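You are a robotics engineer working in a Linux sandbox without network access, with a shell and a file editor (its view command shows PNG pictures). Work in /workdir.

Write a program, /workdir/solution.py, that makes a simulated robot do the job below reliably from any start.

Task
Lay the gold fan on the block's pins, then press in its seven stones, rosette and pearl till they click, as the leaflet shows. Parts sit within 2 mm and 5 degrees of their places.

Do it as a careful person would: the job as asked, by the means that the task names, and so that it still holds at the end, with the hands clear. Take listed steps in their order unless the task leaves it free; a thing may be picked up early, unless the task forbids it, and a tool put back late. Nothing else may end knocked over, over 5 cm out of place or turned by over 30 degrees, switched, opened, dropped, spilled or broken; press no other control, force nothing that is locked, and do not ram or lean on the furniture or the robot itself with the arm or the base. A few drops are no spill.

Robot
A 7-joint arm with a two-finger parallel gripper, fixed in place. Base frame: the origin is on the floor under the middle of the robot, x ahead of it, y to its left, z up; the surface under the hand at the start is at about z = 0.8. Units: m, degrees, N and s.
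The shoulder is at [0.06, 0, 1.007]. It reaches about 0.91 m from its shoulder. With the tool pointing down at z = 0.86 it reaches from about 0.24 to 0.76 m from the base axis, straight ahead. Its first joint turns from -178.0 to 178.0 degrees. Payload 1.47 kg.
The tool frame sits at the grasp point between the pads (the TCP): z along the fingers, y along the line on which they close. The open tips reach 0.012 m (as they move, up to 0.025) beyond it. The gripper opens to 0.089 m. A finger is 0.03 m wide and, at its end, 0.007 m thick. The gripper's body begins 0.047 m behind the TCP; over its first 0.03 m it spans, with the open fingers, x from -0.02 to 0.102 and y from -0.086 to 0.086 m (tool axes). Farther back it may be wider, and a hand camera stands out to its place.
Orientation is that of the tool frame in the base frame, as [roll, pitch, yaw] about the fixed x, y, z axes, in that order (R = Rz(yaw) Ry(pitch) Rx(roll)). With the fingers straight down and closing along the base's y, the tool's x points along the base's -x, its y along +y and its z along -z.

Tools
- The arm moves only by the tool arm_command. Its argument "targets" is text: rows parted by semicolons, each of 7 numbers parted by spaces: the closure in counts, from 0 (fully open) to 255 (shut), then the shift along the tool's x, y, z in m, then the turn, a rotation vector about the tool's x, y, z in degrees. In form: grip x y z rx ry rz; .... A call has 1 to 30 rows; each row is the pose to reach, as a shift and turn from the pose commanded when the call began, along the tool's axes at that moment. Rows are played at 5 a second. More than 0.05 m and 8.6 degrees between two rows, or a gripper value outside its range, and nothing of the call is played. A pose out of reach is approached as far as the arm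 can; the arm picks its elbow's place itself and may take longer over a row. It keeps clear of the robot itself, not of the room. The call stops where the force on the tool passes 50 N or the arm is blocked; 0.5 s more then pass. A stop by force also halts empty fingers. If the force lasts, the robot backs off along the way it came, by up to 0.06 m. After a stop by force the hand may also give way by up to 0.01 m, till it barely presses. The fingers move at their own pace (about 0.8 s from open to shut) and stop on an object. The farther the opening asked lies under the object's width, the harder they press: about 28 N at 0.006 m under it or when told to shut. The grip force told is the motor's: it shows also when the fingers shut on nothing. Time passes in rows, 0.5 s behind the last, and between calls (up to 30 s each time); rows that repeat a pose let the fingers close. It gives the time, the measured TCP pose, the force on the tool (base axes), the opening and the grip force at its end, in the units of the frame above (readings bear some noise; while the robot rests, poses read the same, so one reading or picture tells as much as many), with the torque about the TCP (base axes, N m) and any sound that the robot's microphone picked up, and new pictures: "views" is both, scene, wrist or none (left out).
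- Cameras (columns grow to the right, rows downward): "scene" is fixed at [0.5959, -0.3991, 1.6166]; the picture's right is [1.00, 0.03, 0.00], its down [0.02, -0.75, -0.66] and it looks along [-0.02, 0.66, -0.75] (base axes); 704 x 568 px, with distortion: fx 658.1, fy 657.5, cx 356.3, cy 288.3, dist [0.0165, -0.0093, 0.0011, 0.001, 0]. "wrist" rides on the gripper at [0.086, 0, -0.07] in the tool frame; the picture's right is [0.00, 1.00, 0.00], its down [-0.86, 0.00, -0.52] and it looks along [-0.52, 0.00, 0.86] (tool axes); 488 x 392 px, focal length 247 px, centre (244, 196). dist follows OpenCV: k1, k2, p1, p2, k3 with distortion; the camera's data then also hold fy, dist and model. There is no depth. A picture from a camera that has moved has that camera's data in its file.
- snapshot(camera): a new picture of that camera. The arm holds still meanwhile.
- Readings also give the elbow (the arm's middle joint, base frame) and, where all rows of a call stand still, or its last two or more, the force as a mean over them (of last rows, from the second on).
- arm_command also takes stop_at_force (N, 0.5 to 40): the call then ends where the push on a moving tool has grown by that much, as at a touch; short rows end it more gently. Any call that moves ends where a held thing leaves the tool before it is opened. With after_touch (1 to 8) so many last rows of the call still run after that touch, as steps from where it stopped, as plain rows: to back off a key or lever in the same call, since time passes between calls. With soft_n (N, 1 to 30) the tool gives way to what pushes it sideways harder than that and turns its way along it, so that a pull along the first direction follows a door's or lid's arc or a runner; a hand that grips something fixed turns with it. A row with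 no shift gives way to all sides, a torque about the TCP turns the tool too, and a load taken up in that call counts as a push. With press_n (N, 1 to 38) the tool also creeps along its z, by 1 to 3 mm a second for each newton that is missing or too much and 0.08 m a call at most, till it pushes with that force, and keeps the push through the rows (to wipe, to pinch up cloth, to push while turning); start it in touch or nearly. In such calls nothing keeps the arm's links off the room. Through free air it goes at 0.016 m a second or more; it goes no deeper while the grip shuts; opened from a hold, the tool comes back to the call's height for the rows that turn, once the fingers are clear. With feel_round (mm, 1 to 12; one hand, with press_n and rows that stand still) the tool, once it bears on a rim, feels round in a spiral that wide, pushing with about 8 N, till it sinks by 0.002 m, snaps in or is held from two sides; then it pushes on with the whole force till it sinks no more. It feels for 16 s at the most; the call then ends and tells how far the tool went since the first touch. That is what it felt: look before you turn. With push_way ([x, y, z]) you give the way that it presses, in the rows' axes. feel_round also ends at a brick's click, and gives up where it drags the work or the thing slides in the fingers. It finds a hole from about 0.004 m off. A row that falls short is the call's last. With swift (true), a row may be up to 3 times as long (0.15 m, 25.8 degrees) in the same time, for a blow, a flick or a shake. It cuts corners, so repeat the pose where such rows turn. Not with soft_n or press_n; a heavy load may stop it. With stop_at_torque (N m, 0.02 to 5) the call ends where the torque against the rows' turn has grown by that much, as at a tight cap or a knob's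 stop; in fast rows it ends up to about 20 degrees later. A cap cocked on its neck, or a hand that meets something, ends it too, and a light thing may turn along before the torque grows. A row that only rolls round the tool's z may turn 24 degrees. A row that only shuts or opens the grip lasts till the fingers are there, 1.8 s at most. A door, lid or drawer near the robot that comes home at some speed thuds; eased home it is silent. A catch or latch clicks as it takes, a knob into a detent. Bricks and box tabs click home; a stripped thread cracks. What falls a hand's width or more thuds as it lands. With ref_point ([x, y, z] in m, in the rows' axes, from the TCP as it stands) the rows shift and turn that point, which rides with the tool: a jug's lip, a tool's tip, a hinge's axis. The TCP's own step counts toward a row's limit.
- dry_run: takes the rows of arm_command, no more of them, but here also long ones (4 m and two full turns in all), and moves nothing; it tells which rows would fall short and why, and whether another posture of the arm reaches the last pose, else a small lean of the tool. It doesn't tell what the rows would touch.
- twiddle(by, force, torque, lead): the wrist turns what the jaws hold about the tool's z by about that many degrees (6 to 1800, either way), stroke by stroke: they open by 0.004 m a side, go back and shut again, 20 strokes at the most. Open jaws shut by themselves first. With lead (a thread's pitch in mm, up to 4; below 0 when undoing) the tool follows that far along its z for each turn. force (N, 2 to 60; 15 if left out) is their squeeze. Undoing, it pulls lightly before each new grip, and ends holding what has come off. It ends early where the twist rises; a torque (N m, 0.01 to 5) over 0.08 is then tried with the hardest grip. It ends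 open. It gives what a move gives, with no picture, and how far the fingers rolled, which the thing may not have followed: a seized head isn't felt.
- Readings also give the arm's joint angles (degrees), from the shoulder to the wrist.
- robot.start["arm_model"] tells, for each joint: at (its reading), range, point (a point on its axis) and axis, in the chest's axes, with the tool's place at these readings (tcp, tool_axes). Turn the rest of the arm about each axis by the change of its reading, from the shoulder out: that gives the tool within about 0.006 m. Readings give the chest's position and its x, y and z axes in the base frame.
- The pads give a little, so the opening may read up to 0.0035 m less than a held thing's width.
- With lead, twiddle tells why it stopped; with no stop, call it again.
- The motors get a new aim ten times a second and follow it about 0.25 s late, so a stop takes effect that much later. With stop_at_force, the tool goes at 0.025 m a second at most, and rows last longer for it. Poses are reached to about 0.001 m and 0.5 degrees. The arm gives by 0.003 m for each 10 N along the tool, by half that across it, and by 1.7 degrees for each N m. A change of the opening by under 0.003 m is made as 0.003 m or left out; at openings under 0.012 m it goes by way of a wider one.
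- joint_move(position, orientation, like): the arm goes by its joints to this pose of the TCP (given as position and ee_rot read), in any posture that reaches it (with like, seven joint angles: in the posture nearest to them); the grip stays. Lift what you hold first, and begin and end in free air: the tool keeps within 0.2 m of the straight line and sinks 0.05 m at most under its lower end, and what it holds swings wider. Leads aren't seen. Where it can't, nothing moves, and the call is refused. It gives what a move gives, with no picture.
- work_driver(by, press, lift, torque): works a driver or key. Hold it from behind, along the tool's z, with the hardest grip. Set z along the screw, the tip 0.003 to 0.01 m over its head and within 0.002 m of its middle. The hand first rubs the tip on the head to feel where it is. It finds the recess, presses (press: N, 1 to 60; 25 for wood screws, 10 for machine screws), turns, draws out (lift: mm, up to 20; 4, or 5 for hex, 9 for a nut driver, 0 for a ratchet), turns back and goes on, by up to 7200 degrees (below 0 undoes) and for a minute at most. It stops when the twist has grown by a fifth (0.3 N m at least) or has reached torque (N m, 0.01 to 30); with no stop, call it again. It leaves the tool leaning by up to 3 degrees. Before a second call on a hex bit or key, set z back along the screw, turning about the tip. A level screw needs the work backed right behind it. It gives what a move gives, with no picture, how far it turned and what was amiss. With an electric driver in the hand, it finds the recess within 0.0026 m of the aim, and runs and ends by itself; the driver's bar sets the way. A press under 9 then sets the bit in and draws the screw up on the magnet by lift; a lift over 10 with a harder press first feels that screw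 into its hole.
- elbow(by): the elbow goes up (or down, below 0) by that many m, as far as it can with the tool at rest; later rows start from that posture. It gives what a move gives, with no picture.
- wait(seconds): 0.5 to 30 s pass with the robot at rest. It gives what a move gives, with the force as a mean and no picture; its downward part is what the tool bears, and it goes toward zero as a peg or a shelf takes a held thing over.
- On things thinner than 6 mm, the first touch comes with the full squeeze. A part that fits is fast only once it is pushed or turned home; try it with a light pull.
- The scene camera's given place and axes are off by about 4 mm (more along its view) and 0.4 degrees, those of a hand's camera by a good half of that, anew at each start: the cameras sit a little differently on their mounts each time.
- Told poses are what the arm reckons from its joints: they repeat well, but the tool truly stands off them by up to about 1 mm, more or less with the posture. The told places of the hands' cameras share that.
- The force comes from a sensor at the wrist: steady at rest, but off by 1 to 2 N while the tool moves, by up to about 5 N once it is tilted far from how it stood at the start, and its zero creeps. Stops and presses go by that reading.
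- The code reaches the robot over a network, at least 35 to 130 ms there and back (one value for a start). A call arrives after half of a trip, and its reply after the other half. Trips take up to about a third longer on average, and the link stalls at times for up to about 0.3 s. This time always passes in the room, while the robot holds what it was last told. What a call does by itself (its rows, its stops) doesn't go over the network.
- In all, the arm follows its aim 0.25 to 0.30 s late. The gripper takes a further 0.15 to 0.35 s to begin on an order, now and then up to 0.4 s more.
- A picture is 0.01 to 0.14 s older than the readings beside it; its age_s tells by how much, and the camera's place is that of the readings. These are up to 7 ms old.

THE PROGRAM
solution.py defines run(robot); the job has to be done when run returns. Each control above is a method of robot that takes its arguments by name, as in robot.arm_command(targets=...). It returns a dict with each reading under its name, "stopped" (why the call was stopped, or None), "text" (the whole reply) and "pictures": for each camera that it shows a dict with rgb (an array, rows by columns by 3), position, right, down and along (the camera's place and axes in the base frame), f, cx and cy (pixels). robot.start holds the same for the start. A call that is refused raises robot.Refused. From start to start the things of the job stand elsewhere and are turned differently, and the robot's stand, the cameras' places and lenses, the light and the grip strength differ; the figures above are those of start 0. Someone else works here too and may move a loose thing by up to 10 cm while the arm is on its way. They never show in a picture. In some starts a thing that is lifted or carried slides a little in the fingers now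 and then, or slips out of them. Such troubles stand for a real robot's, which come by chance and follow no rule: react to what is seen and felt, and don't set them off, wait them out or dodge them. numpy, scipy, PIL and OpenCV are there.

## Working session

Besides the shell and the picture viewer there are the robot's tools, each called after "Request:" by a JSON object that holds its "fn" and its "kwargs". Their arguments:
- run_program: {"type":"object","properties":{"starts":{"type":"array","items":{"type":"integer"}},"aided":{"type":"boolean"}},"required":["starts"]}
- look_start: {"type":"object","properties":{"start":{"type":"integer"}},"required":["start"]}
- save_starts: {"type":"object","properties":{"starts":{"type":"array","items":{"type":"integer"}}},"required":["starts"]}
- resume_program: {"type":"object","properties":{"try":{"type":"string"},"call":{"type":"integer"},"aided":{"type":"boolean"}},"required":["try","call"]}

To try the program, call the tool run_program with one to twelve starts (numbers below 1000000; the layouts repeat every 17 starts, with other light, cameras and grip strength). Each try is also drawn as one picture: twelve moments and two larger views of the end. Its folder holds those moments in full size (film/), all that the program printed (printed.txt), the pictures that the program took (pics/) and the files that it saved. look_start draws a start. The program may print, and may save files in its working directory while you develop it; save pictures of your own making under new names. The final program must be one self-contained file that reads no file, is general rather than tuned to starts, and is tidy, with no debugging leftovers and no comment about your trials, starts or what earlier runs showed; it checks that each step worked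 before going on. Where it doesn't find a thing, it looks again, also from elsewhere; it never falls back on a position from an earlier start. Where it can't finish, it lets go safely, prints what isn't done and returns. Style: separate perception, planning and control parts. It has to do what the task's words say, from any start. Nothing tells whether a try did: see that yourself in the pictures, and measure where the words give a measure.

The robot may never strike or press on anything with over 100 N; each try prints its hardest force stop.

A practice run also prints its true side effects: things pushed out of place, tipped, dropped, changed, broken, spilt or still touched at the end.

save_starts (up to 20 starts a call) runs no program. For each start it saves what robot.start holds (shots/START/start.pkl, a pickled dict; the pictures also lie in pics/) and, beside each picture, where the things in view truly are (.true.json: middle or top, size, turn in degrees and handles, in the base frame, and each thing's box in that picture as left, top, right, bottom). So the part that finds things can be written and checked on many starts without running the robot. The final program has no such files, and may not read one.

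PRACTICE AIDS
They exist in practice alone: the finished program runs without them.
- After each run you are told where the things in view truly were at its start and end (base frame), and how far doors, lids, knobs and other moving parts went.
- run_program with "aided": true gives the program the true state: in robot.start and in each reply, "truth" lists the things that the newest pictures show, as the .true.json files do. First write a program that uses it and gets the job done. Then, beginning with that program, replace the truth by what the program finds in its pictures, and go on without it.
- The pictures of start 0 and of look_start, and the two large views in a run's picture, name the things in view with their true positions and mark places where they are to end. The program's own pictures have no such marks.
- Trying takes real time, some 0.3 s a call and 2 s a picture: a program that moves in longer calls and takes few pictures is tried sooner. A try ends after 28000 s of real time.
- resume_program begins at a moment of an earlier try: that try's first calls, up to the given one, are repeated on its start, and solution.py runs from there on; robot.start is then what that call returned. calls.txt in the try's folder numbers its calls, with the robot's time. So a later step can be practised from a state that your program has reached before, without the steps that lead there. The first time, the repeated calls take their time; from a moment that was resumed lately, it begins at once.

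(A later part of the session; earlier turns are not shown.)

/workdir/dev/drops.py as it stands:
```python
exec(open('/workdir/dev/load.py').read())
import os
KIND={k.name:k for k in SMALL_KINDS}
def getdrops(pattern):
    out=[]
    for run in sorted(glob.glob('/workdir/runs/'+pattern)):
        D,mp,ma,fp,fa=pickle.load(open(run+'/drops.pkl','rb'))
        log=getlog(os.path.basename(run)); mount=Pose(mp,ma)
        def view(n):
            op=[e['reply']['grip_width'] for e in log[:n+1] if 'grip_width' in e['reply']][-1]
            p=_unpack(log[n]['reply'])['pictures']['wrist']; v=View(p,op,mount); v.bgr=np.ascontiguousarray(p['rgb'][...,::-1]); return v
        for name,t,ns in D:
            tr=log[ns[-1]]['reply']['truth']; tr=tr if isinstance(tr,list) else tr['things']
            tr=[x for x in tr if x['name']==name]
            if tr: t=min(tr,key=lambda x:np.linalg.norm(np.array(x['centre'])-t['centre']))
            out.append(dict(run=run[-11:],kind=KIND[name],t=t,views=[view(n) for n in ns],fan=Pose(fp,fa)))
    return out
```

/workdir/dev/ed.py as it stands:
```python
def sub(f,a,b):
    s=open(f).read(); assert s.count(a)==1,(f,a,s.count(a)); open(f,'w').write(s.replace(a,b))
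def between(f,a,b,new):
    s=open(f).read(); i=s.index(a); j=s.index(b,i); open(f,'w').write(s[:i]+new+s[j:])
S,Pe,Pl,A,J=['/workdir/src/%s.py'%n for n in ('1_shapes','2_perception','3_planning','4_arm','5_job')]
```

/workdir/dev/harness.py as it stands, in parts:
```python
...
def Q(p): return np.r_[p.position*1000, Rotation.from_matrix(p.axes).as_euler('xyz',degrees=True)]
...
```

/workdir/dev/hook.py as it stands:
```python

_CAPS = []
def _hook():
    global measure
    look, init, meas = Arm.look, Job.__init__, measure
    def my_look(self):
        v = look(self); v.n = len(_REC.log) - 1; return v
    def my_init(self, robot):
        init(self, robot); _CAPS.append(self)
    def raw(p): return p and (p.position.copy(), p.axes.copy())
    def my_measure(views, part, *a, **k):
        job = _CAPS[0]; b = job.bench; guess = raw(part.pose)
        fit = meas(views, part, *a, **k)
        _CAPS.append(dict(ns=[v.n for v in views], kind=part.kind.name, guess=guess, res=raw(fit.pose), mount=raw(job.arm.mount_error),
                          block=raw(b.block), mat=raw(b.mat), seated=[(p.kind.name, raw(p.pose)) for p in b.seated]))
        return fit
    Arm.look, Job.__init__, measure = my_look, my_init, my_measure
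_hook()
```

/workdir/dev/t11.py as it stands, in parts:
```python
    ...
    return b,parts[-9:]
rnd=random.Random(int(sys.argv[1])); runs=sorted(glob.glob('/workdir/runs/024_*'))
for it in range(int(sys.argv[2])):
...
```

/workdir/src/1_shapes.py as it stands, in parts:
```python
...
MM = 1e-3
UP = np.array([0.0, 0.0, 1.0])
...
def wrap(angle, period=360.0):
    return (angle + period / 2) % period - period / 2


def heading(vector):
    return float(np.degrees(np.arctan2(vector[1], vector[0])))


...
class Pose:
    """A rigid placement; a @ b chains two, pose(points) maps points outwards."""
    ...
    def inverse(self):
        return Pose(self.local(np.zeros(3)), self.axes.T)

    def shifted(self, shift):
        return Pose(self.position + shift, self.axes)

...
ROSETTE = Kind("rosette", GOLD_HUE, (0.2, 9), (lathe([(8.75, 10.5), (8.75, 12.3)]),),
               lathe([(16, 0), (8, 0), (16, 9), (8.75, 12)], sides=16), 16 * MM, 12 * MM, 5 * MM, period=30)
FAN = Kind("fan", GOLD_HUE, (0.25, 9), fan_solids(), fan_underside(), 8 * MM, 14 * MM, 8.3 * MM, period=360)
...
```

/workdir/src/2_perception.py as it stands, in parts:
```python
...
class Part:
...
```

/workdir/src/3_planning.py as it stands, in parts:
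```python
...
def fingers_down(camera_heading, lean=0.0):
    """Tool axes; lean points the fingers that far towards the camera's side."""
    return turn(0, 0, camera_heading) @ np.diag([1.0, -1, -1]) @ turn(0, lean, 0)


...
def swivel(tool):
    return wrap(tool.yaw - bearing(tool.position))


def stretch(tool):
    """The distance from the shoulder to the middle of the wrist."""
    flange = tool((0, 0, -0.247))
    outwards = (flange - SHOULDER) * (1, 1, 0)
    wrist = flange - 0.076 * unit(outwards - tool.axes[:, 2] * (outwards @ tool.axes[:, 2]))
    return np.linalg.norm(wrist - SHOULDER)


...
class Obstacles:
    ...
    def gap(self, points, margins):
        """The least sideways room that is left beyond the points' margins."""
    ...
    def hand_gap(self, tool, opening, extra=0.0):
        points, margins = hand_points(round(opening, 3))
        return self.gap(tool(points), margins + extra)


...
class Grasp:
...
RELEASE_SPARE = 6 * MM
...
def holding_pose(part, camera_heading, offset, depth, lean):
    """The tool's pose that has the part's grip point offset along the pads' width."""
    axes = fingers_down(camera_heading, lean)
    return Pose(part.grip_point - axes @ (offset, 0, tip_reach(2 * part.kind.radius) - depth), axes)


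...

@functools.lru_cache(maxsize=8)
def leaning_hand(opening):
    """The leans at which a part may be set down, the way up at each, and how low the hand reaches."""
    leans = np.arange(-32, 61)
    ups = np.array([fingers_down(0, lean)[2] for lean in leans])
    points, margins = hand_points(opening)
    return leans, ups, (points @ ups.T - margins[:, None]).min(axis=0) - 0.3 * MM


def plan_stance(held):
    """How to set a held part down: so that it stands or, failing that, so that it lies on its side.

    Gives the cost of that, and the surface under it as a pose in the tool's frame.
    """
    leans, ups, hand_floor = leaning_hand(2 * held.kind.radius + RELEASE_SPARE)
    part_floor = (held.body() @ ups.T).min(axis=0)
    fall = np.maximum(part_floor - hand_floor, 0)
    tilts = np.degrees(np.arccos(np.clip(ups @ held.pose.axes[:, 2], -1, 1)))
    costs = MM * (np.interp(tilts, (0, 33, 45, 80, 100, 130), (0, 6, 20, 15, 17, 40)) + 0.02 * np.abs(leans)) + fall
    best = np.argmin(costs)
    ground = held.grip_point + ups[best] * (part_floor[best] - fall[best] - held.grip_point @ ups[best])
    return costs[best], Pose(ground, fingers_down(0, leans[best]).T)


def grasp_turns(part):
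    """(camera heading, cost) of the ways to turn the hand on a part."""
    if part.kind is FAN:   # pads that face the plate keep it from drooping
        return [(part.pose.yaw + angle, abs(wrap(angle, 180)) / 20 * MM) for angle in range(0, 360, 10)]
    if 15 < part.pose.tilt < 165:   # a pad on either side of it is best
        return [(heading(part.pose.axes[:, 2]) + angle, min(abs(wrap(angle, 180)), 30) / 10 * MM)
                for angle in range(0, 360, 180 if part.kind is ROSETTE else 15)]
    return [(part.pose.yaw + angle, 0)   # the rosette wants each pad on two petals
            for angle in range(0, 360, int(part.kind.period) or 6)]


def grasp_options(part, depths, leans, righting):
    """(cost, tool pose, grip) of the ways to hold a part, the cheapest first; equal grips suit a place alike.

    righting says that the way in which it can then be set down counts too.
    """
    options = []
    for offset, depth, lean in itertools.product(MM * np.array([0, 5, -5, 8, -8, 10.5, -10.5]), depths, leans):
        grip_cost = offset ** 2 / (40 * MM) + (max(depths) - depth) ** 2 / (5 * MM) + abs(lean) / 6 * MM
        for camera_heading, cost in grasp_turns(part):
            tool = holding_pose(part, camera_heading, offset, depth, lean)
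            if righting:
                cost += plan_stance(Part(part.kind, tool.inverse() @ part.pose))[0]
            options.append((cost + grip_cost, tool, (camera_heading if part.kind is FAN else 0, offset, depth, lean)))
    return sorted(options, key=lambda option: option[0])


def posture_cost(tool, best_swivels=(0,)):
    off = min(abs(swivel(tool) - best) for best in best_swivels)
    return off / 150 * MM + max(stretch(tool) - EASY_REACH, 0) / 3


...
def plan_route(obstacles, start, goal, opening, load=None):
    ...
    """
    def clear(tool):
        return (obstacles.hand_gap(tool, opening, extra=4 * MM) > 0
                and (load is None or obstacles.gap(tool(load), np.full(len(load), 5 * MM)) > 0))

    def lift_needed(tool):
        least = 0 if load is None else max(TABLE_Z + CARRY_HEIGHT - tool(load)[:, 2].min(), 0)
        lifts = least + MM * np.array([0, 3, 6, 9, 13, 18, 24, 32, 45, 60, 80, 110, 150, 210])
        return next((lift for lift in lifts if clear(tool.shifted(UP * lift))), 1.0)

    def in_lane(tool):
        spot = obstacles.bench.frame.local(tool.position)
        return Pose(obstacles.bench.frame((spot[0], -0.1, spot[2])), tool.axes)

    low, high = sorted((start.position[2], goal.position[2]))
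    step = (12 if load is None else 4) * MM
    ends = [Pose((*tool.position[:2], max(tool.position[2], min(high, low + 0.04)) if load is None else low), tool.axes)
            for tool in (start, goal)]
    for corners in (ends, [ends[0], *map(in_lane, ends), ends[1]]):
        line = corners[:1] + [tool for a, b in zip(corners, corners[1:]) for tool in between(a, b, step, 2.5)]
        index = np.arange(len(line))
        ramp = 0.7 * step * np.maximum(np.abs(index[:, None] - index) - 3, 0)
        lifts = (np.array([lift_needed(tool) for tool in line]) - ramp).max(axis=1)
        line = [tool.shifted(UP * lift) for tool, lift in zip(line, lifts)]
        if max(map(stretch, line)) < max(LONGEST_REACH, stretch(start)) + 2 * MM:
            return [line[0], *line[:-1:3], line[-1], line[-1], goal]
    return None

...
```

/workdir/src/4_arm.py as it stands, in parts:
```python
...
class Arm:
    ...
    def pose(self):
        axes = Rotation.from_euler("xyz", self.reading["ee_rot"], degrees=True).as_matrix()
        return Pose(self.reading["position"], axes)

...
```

```bash
cd /workdir && python3 - <<'E'
exec(open('dev/ed.py').read())
between(Pl,'@functools.lru_cache(maxsize=8)','def plan_stance(','''@functools.lru_cache(maxsize=8)
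def leaning_hand(width):
    """The leans at which a part may be set down, the way up at each, and how low the hand reaches."""
    leans = np.arange(-32, 61)
    ups = np.array([fingers_down(0, lean)[2] for lean in leans])
    lowest = [(points @ ups.T - margins[:, None]).min(axis=0)
              for points, margins in map(hand_points, (width, width + RELEASE_SPARE))]
    return leans, ups, np.min(lowest, axis=0) - 0.3 * MM


''')
sub(Pl,'leaning_hand(2 * held.kind.radius + RELEASE_SPARE)','leaning_hand(2 * held.kind.radius)')
between(Pl,'def grasp_turns(','def posture_cost(','''def grasp_turns(part):
    """(camera heading, cost) of the ways to turn the hand on a part."""
    if part.kind is FAN:   # pads that face the plate keep it from drooping
        return [(part.pose.yaw + angle, abs(wrap(angle, 180)) / 20 * MM) for angle in range(0, 360, 10)]
    if 15 < part.pose.tilt < 165:   # a pad on either side of it is best
        return [(heading(part.pose.axes[:, 2]) + angle, min(abs(wrap(angle, 180)), 30) / 10 * MM)
                for angle in range(0, 360, 15)]
    return [(part.pose.yaw + angle, abs(wrap(angle, 30)) * MM * (part.kind is ROSETTE))   # a pad on two petals
            for angle in range(0, 360, 6)]


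def grasp_options(part, depths, leans, righting):
    """(cost, tool pose, grip) of the ways to hold a part, the cheapest first; equal grips suit a place alike.

    righting says that the way in which it can then be set down counts too.
    """
    options = []
    for offset, depth, lean in itertools.product(MM * np.array([0, 5, -5, 8, -8, 10, -10, 12, -12]), depths, leans):
        grip_cost = (offset / (5.8 * MM)) ** 2 + ((max(depths) - depth) / (2.2 * MM)) ** 2 + abs(lean) / 6
        for camera_heading, cost in grasp_turns(part):
            tool = holding_pose(part, camera_heading, offset, depth, lean)
            if righting:
                cost += plan_stance(Part(part.kind, tool.inverse() @ part.pose))[0]
            grip = (round(wrap(camera_heading - part.pose.yaw, part.kind.period or 1)), offset, depth, lean)
            options.append((cost + grip_cost * MM, tool, grip))
    return sorted(options, key=lambda option: option[0])


''')
E
cat > /tmp/dbgroute.py <<'E'
_pr=plan_route
def plan_route(obstacles,start,goal,opening,load=None):
    r=_pr(obstacles,start,goal,opening,load)
    if r is None:
        print('route',Q(start),Q(goal))
        for t in between(start,goal,.02,20):
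            print('   ',Q(t), round(stretch(t),3), round(swivel(t)), [round(obstacles.hand_gap(t.shifted(UP*h),opening,4*MM)*1000) for h in (0,.02,.06,.11,.21)])
    return r
E
sed -i "s|^rnd=random|if len(sys.argv)>3: exec(open('/tmp/dbgroute.py').read())\nrnd=random|" dev/t11.py
export OMP_NUM_THREADS=1 OPENBLAS_NUM_THREADS=1; (timeout 570 python3 dev/t11.py 3 110 x > /tmp/o1 2>&1 &  timeout 570 python3 dev/t11.py 4 110 x > /tmp/o2 2>&1; wait); cat /tmp/o1 /tmp/o2 | grep -c "^ok"; cat /tmp/o1 /tmp/o2 | grep -v "^ok"
```

```text
204
route [740.2   59.27 839.19 180.     0.    24.88] [684.44 128.6  841.69 180.    32.   -83.12]
    [732.24  69.17 839.55 180.     4.57   9.45] 0.625 4 [52, 62, 82, 106, 106]
    [724.27  79.08 839.91 180.     9.14  -5.98] 0.638 -13 [59, 69, 90, 96, 96]
    [716.3   88.98 840.26 180.    13.71 -21.41] 0.646 -29 [66, 83, 86, 86, 86]
    [708.34  98.89 840.62 180.    18.29 -36.84] 0.644 -46 [55, 82, 82, 82, 82]
    [700.37 108.79 840.97 180.    22.86 -52.26] 0.631 -62 [46, 75, 75, 75, 75]
    [692.4  118.7  841.33 180.    27.43 -67.69] 0.604 -78 [41, 66, 66, 66, 66]
    [684.44 128.6  841.69 180.    32.   -83.12] 0.566 -95 [35, 77, 77, 77, 77]
BAD start39 green stone  tilt 112 at [ 425. -111.  -14.]: g(sw20 l0 o8 d4.5) NO ROUTE 1s
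BAD start35 purple stone tilt 180 at [118.  30. -12.]: NO GRASP 6s
BAD start42 purple stone tilt  90 at [ 64. -44. -11.]: NO GRASP 4s
BAD start39 blue stone   tilt  90 at [ 89.  43. -12.]: NO GRASP 2s
route [549.35  52.11 841.25 180.    12.   -92.41] [590.19  95.05 838.43 180.   -58.    81.59]
    [552.49  55.42 841.03 180.     6.62 -79.02] 0.43 -85 [89, 116, 116, 116, 116]
    [555.63  58.72 840.81 180.     1.23 -65.64] 0.432 -72 [82, 131, 143, 143, 143]
    [558.78  62.02 840.6  180.    -4.15 -52.25] 0.425 -59 [77, 129, 149, 156, 156]
    [561.92  65.32 840.38 180.    -9.54 -38.87] 0.409 -46 [71, 128, 148, 159, 159]
    [565.06  68.63 840.16 180.   -14.92 -25.48] 0.388 -33 [72, 125, 134, 134, 134]
    [568.2   71.93 839.95 180.   -20.31 -12.1 ] 0.364 -20 [72, 103, 103, 103, 103]
    [571.34  75.23 839.73 180.   -25.69   1.29] 0.343 -7 [71, 71, 71, 71, 71]
    [574.48  78.53 839.51 180.   -31.08  14.67] 0.329 6 [41, 41, 41, 41, 41]
    [577.63  81.84 839.29 180.   -36.46  28.06] 0.324 19 [19, 19, 19, 19, 19]
    [580.77  85.14 839.08 180.   -41.85  41.44] 0.332 32 [8, 8, 8, 8, 8]
    [583.91  88.44 838.86 180.   -47.23  54.83] 0.353 45 [-7, -7, -7, -7, -7]
    [587.05  91.74 838.64 180.   -52.62  68.21] 0.389 58 [-10, -10, -10, -10, -10]
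    [ 590.19   95.05  838.43 -180.    -58.     81.59] 0.438 71 [5, 5, 5, 5, 5]
BAD start40 purple stone tilt 180 at [ 335. -152.  -12.]: g(sw-98 l-12 o-5 d2.0) NO ROUTE 3s
BAD start42 blue stone   tilt 180 at [138.  29. -13.]: NO GRASP 9s
BAD start42 blue stone   tilt   0 at [130.  26. -12.]: NO GRASP 6s
route [566.41 528.55 842.78 180.   -20.    43.99] [451.89 556.43 837.17 180.     0.    73.99]
    [547.32 533.2  841.84 180.   -16.67  48.99] 0.581 1 [-15, 3, 3, 3, 3]
    [528.24 537.85 840.91 180.   -13.33  53.99] 0.585 5 [-24, 8, 8, 8, 8]
    [509.15 542.49 839.97 180.   -10.    58.99] 0.59 9 [-27, 14, 14, 14, 14]
    [490.06 547.14 839.04 180.    -6.67  63.99] 0.596 12 [-11, 22, 22, 22, 22]
    [ 470.98  551.79  838.1  -180.     -3.33   68.99] 0.603 16 [3, 31, 31, 31, 31]
    [451.89 556.43 837.17 180.     0.    73.99] 0.609 19 [19, 41, 41, 41, 41]
BAD start39 purple stone tilt  90 at [-33.  90. -11.]: g(sw-2 l20 o-8 d4.5) NO ROUTE 2s
BAD start38 green stone  tilt   0 at [133.  21. -12.]: NO GRASP 5s
route [381.54 537.36 840.3  180.     0.    62.95] [293.73 416.04 835.43 180.   -58.   110.95]
    [370.56 522.19 839.69 180.    -7.25  68.95] 0.506 10 [6, 26, 26, 26, 26]
    [359.58 507.03 839.08 180.   -14.5   74.95] 0.459 16 [2, 45, 55, 55, 55]
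    [348.61 491.86 838.47 180.   -21.75  80.95] 0.416 21 [1, 33, 85, 85, 85]
    [337.63 476.7  837.86 180.   -29.    86.95] 0.379 27 [0, 26, 116, 116, 116]
    [326.66 461.54 837.25 180.   -36.25  92.95] 0.35 33 [0, 24, 111, 126, 141]
    [315.68 446.37 836.64 180.   -43.5   98.95] 0.328 39 [-5, 30, 111, 122, 131]
    [304.71 431.21 836.04 180.   -50.75 104.95] 0.314 45 [9, 41, 114, 121, 121]
    [293.73 416.04 835.43 180.   -58.   110.95] 0.309 50 [12, 56, 115, 118, 118]
BAD start43 blue stone   tilt  90 at [-119.   60.  -12.]: g(sw4 l0 o-5 d4.5) NO ROUTE 3s
route [606.72 488.41 843.15 180.   -20.    43.61] [ 503.48  349.62  837.44 -180.      0.    -70.39]
    [595.24 472.99 842.51 180.   -17.78  30.94] 0.57 -11 [-28, 12, 12, 12, 12]
    [583.77 457.57 841.88 180.   -15.56  18.27] 0.564 -23 [-44, 9, 9, 9, 31]
    [572.3  442.15 841.24 180.   -13.33   5.61] 0.56 -35 [-53, -10, 1, 18, 54]
    [560.83 426.73 840.61 180.   -11.11  -7.06] 0.555 -47 [-59, -2, 8, 33, 84]
    [549.36 411.3  839.98 180.    -8.89 -19.73] 0.55 -60 [-52, 5, 35, 59, 110]
    [537.89 395.88 839.34 180.    -6.67 -32.39] 0.542 -72 [-36, 4, 46, 69, 122]
    [526.42 380.46 838.71 180.    -4.44 -45.06] 0.53 -84 [-17, 10, 61, 86, 136]
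    [514.95 365.04 838.07 180.    -2.22 -57.73] 0.514 -96 [0, 29, 74, 99, 150]
    [ 503.48  349.62  837.44 -180.      0.    -70.39] 0.495 -109 [17, 44, 88, 113, 166]
BAD start39 red stone    tilt 180 at [ 24.  88. -12.]: g(sw2 l20 o-10 d4.5) NO ROUTE 5s
BAD start41 purple stone tilt 180 at [112.  45. -12.]: NO GRASP 9s
BAD start37 red stone    tilt 180 at [ 92.  27. -12.]: NO GRASP 10s
BAD start37 blue stone   tilt   0 at [ 99.   8. -12.]: NO GRASP 5s
route [372.4  603.47 839.8  180.     0.   -10.79] [283.61 490.83 836.13 180.   -58.    13.21]
    [361.3  589.39 839.34 180.    -7.25  -7.79] 0.581 -71 [9, 53, 58, 58, 58]
    [350.2  575.31 838.88 180.   -14.5   -4.79] 0.552 -68 [6, 42, 53, 53, 53]
    [339.1  561.23 838.42 180.   -21.75  -1.79] 0.522 -65 [3, 33, 33, 33, 33]
    [328.   547.15 837.96 180.   -29.     1.21] 0.491 -63 [1, 18, 18, 18, 18]
    [316.91 533.07 837.51 180.   -36.25   4.21] 0.46 -60 [0, 7, 7, 7, 7]
    [305.81 518.99 837.05 180.   -43.5    7.21] 0.429 -57 [1, 1, 1, 1, 1]
    [294.71 504.91 836.59 180.   -50.75  10.21] 0.4 -55 [0, 0, 0, 0, 0]
    [283.61 490.83 836.13 180.   -58.    13.21] 0.373 -52 [4, 4, 4, 4, 4]
BAD start45 purple stone tilt 112 at [-18.  68.   8.]: g(sw38 l0 o0 d2.0) p(sw105 l-21 t92 f0 far126) g(sw-73 l0 o-8 d6.0) NO ROUTE 2s
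BAD start45 green stone  tilt  90 at [ 30. -37. -13.]: NO GRASP 3s
```

```bash
cd /workdir && python3 - <<'E'
exec(open('dev/ed.py').read())
sub(Pl,'''    def clear(tool):
        return (obstacles.hand_gap(tool, opening, extra=4 * MM) > 0
                and (load is None or obstacles.gap(tool(load), np.full(len(load), 5 * MM)) > 0))
''','''    def clear(tool, extra):
        return (obstacles.hand_gap(tool, opening, extra) > 0
                and (load is None or obstacles.gap(tool(load), np.full(len(load), 5 * MM)) > 0))
''')
sub(Pl,'''        return next((lift for lift in lifts if clear(tool.shifted(UP * lift))), 1.0)''','''        return next((lift for extra in (4 * MM, 0) for lift in lifts if clear(tool.shifted(UP * lift), extra)), 1.0)''')
sub(Pl,'''    ends = [Pose((*tool.position[:2], max(tool.position[2], min(high, low + 0.04)) if load is None else low), tool.axes)
            for tool in (start, goal)]
    for corners in (ends, [ends[0], *map(in_lane, ends), ends[1]]):
''','''    first, last = (Pose((*tool.position[:2], max(tool.position[2], min(high, low + 0.04)) if load is None else low),
                        tool.axes) for tool in (start, goal))
    turn_there = [Pose(last.position, axes) for axes in (first.axes, fingers_down(first.yaw), fingers_down(last.yaw))]
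    for via in ([], [in_lane(first), in_lane(last)], turn_there):
        corners = [first, *via, last]
''')
E
export OMP_NUM_THREADS=1 OPENBLAS_NUM_THREADS=1; (timeout 570 python3 dev/t11.py 3 110 x > /tmp/o1 2>&1 &  timeout 570 python3 dev/t11.py 4 110 x > /tmp/o2 2>&1; wait); cat /tmp/o1 /tmp/o2 | grep -c "^ok"; cat /tmp/o1 /tmp/o2 | grep -v "^ok" | grep -v "NO GRASP"
```

```text
210
```

```bash
cd /workdir; ls; wc -l src/*; cat dev/build.py; cat dev/job7.py
```

```text
dev
m0.png
m1.png
m2.png
pics
runs
shots
solution.py
src
start0
z.png
z2.png
  224 src/1_shapes.py
  702 src/2_perception.py
  402 src/3_planning.py
   93 src/4_arm.py
  349 src/5_job.py
 1770 total
"""build.py [final] | [job=file] [resume=run_folder:call]"""
import sys,glob
a=dict(x.split('=') if '=' in x else (x,1) for x in sys.argv[1:])
fs=sorted(glob.glob('/workdir/src/[1-9]_*.py'))
s=''.join(open(f).read() for f in fs)
if 'job' in a: s+=open(a['job']).read()
if 'final' in a:
    import re
    s=''.join(l for l in s.splitlines(True) if not re.match(r'\s*dbg\(',l))
    assert 'dbg' not in s
else:
    r=a.get('resume'); r=('/workdir/runs/%s/log.pkl'%r.split(':')[0],int(r.split(':')[1])) if r else None
    s+='\n_RESUME=%r\n'%(r,)+open('/workdir/dev/harness.py').read()+open('/workdir/dev/hook.py').read()
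open('/workdir/solution.py','w').write(s); compile(s,'solution.py','exec'); print(len(s.splitlines()),'lines')

_plain_run = run
def run(robot):
    import random
    rnd = random.Random(int(robot.start['position'][0]*1e6))
    victims = set(rnd.sample(range(10), 4)); state = dict(step=-1)
    follow, attempt = Arm.follow, Job.attempt
    def my_attempt(self, step):
        state['job'] = self; state['step'] = len(self.bench.seated) if self.bench else -1
        return attempt(self, step)
    def my_follow(self, waypoints, longest=0.045):
        job = state['job']
        rows = [row for a, b in zip([self.pose, *waypoints], waypoints) for row in between(a, b, longest)]
        if not (job.held and state['step'] in victims and len(rows) > 8):
            return follow(self, waypoints, longest)
        victims.discard(state['step'])
        k = rnd.choice([rnd.randrange(1, len(rows) - 2), rnd.randrange(max(len(rows) - 9, 1), len(rows) - 2)])
        while k > 20:
            self.move(rows[:15]); rows = rows[15:]; k -= 15
        st = self.pose.inverse(); txt = []
        op = int(255*(1-(self.opening+.008)/FULL_OPENING))
        for i, p in enumerate(rows[:k+3]):
            s = st @ p
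            txt.append(' '.join([str(255 if i < k else op)] + ['%.5f' % x for x in (*s.position, *Rotation.from_matrix(s.axes).as_rotvec(degrees=True))]))
        self.reading = robot.arm_command(targets='; '.join(txt)); self.closure = op
        follow(self, [self.pose.shifted(UP*.015)]); self.set_opening(0)
        dbg('DROP', job.held.kind.name, self.pose(job.held.pose.position)*1000, job.bench.block.local(self.pose(job.held.pose.position))*1000)
        raise Trouble('test drop of ' + job.held.kind.name)
    Arm.follow, Job.attempt = my_follow, my_attempt
    _plain_run(robot)
    r = robot.snapshot(camera='wrist')
    T = r.get('truth'); T = T if isinstance(T, list) or T is None else T['things']
    print([(t['name'][:3], t.get('tilt')) for t in T or []])
```

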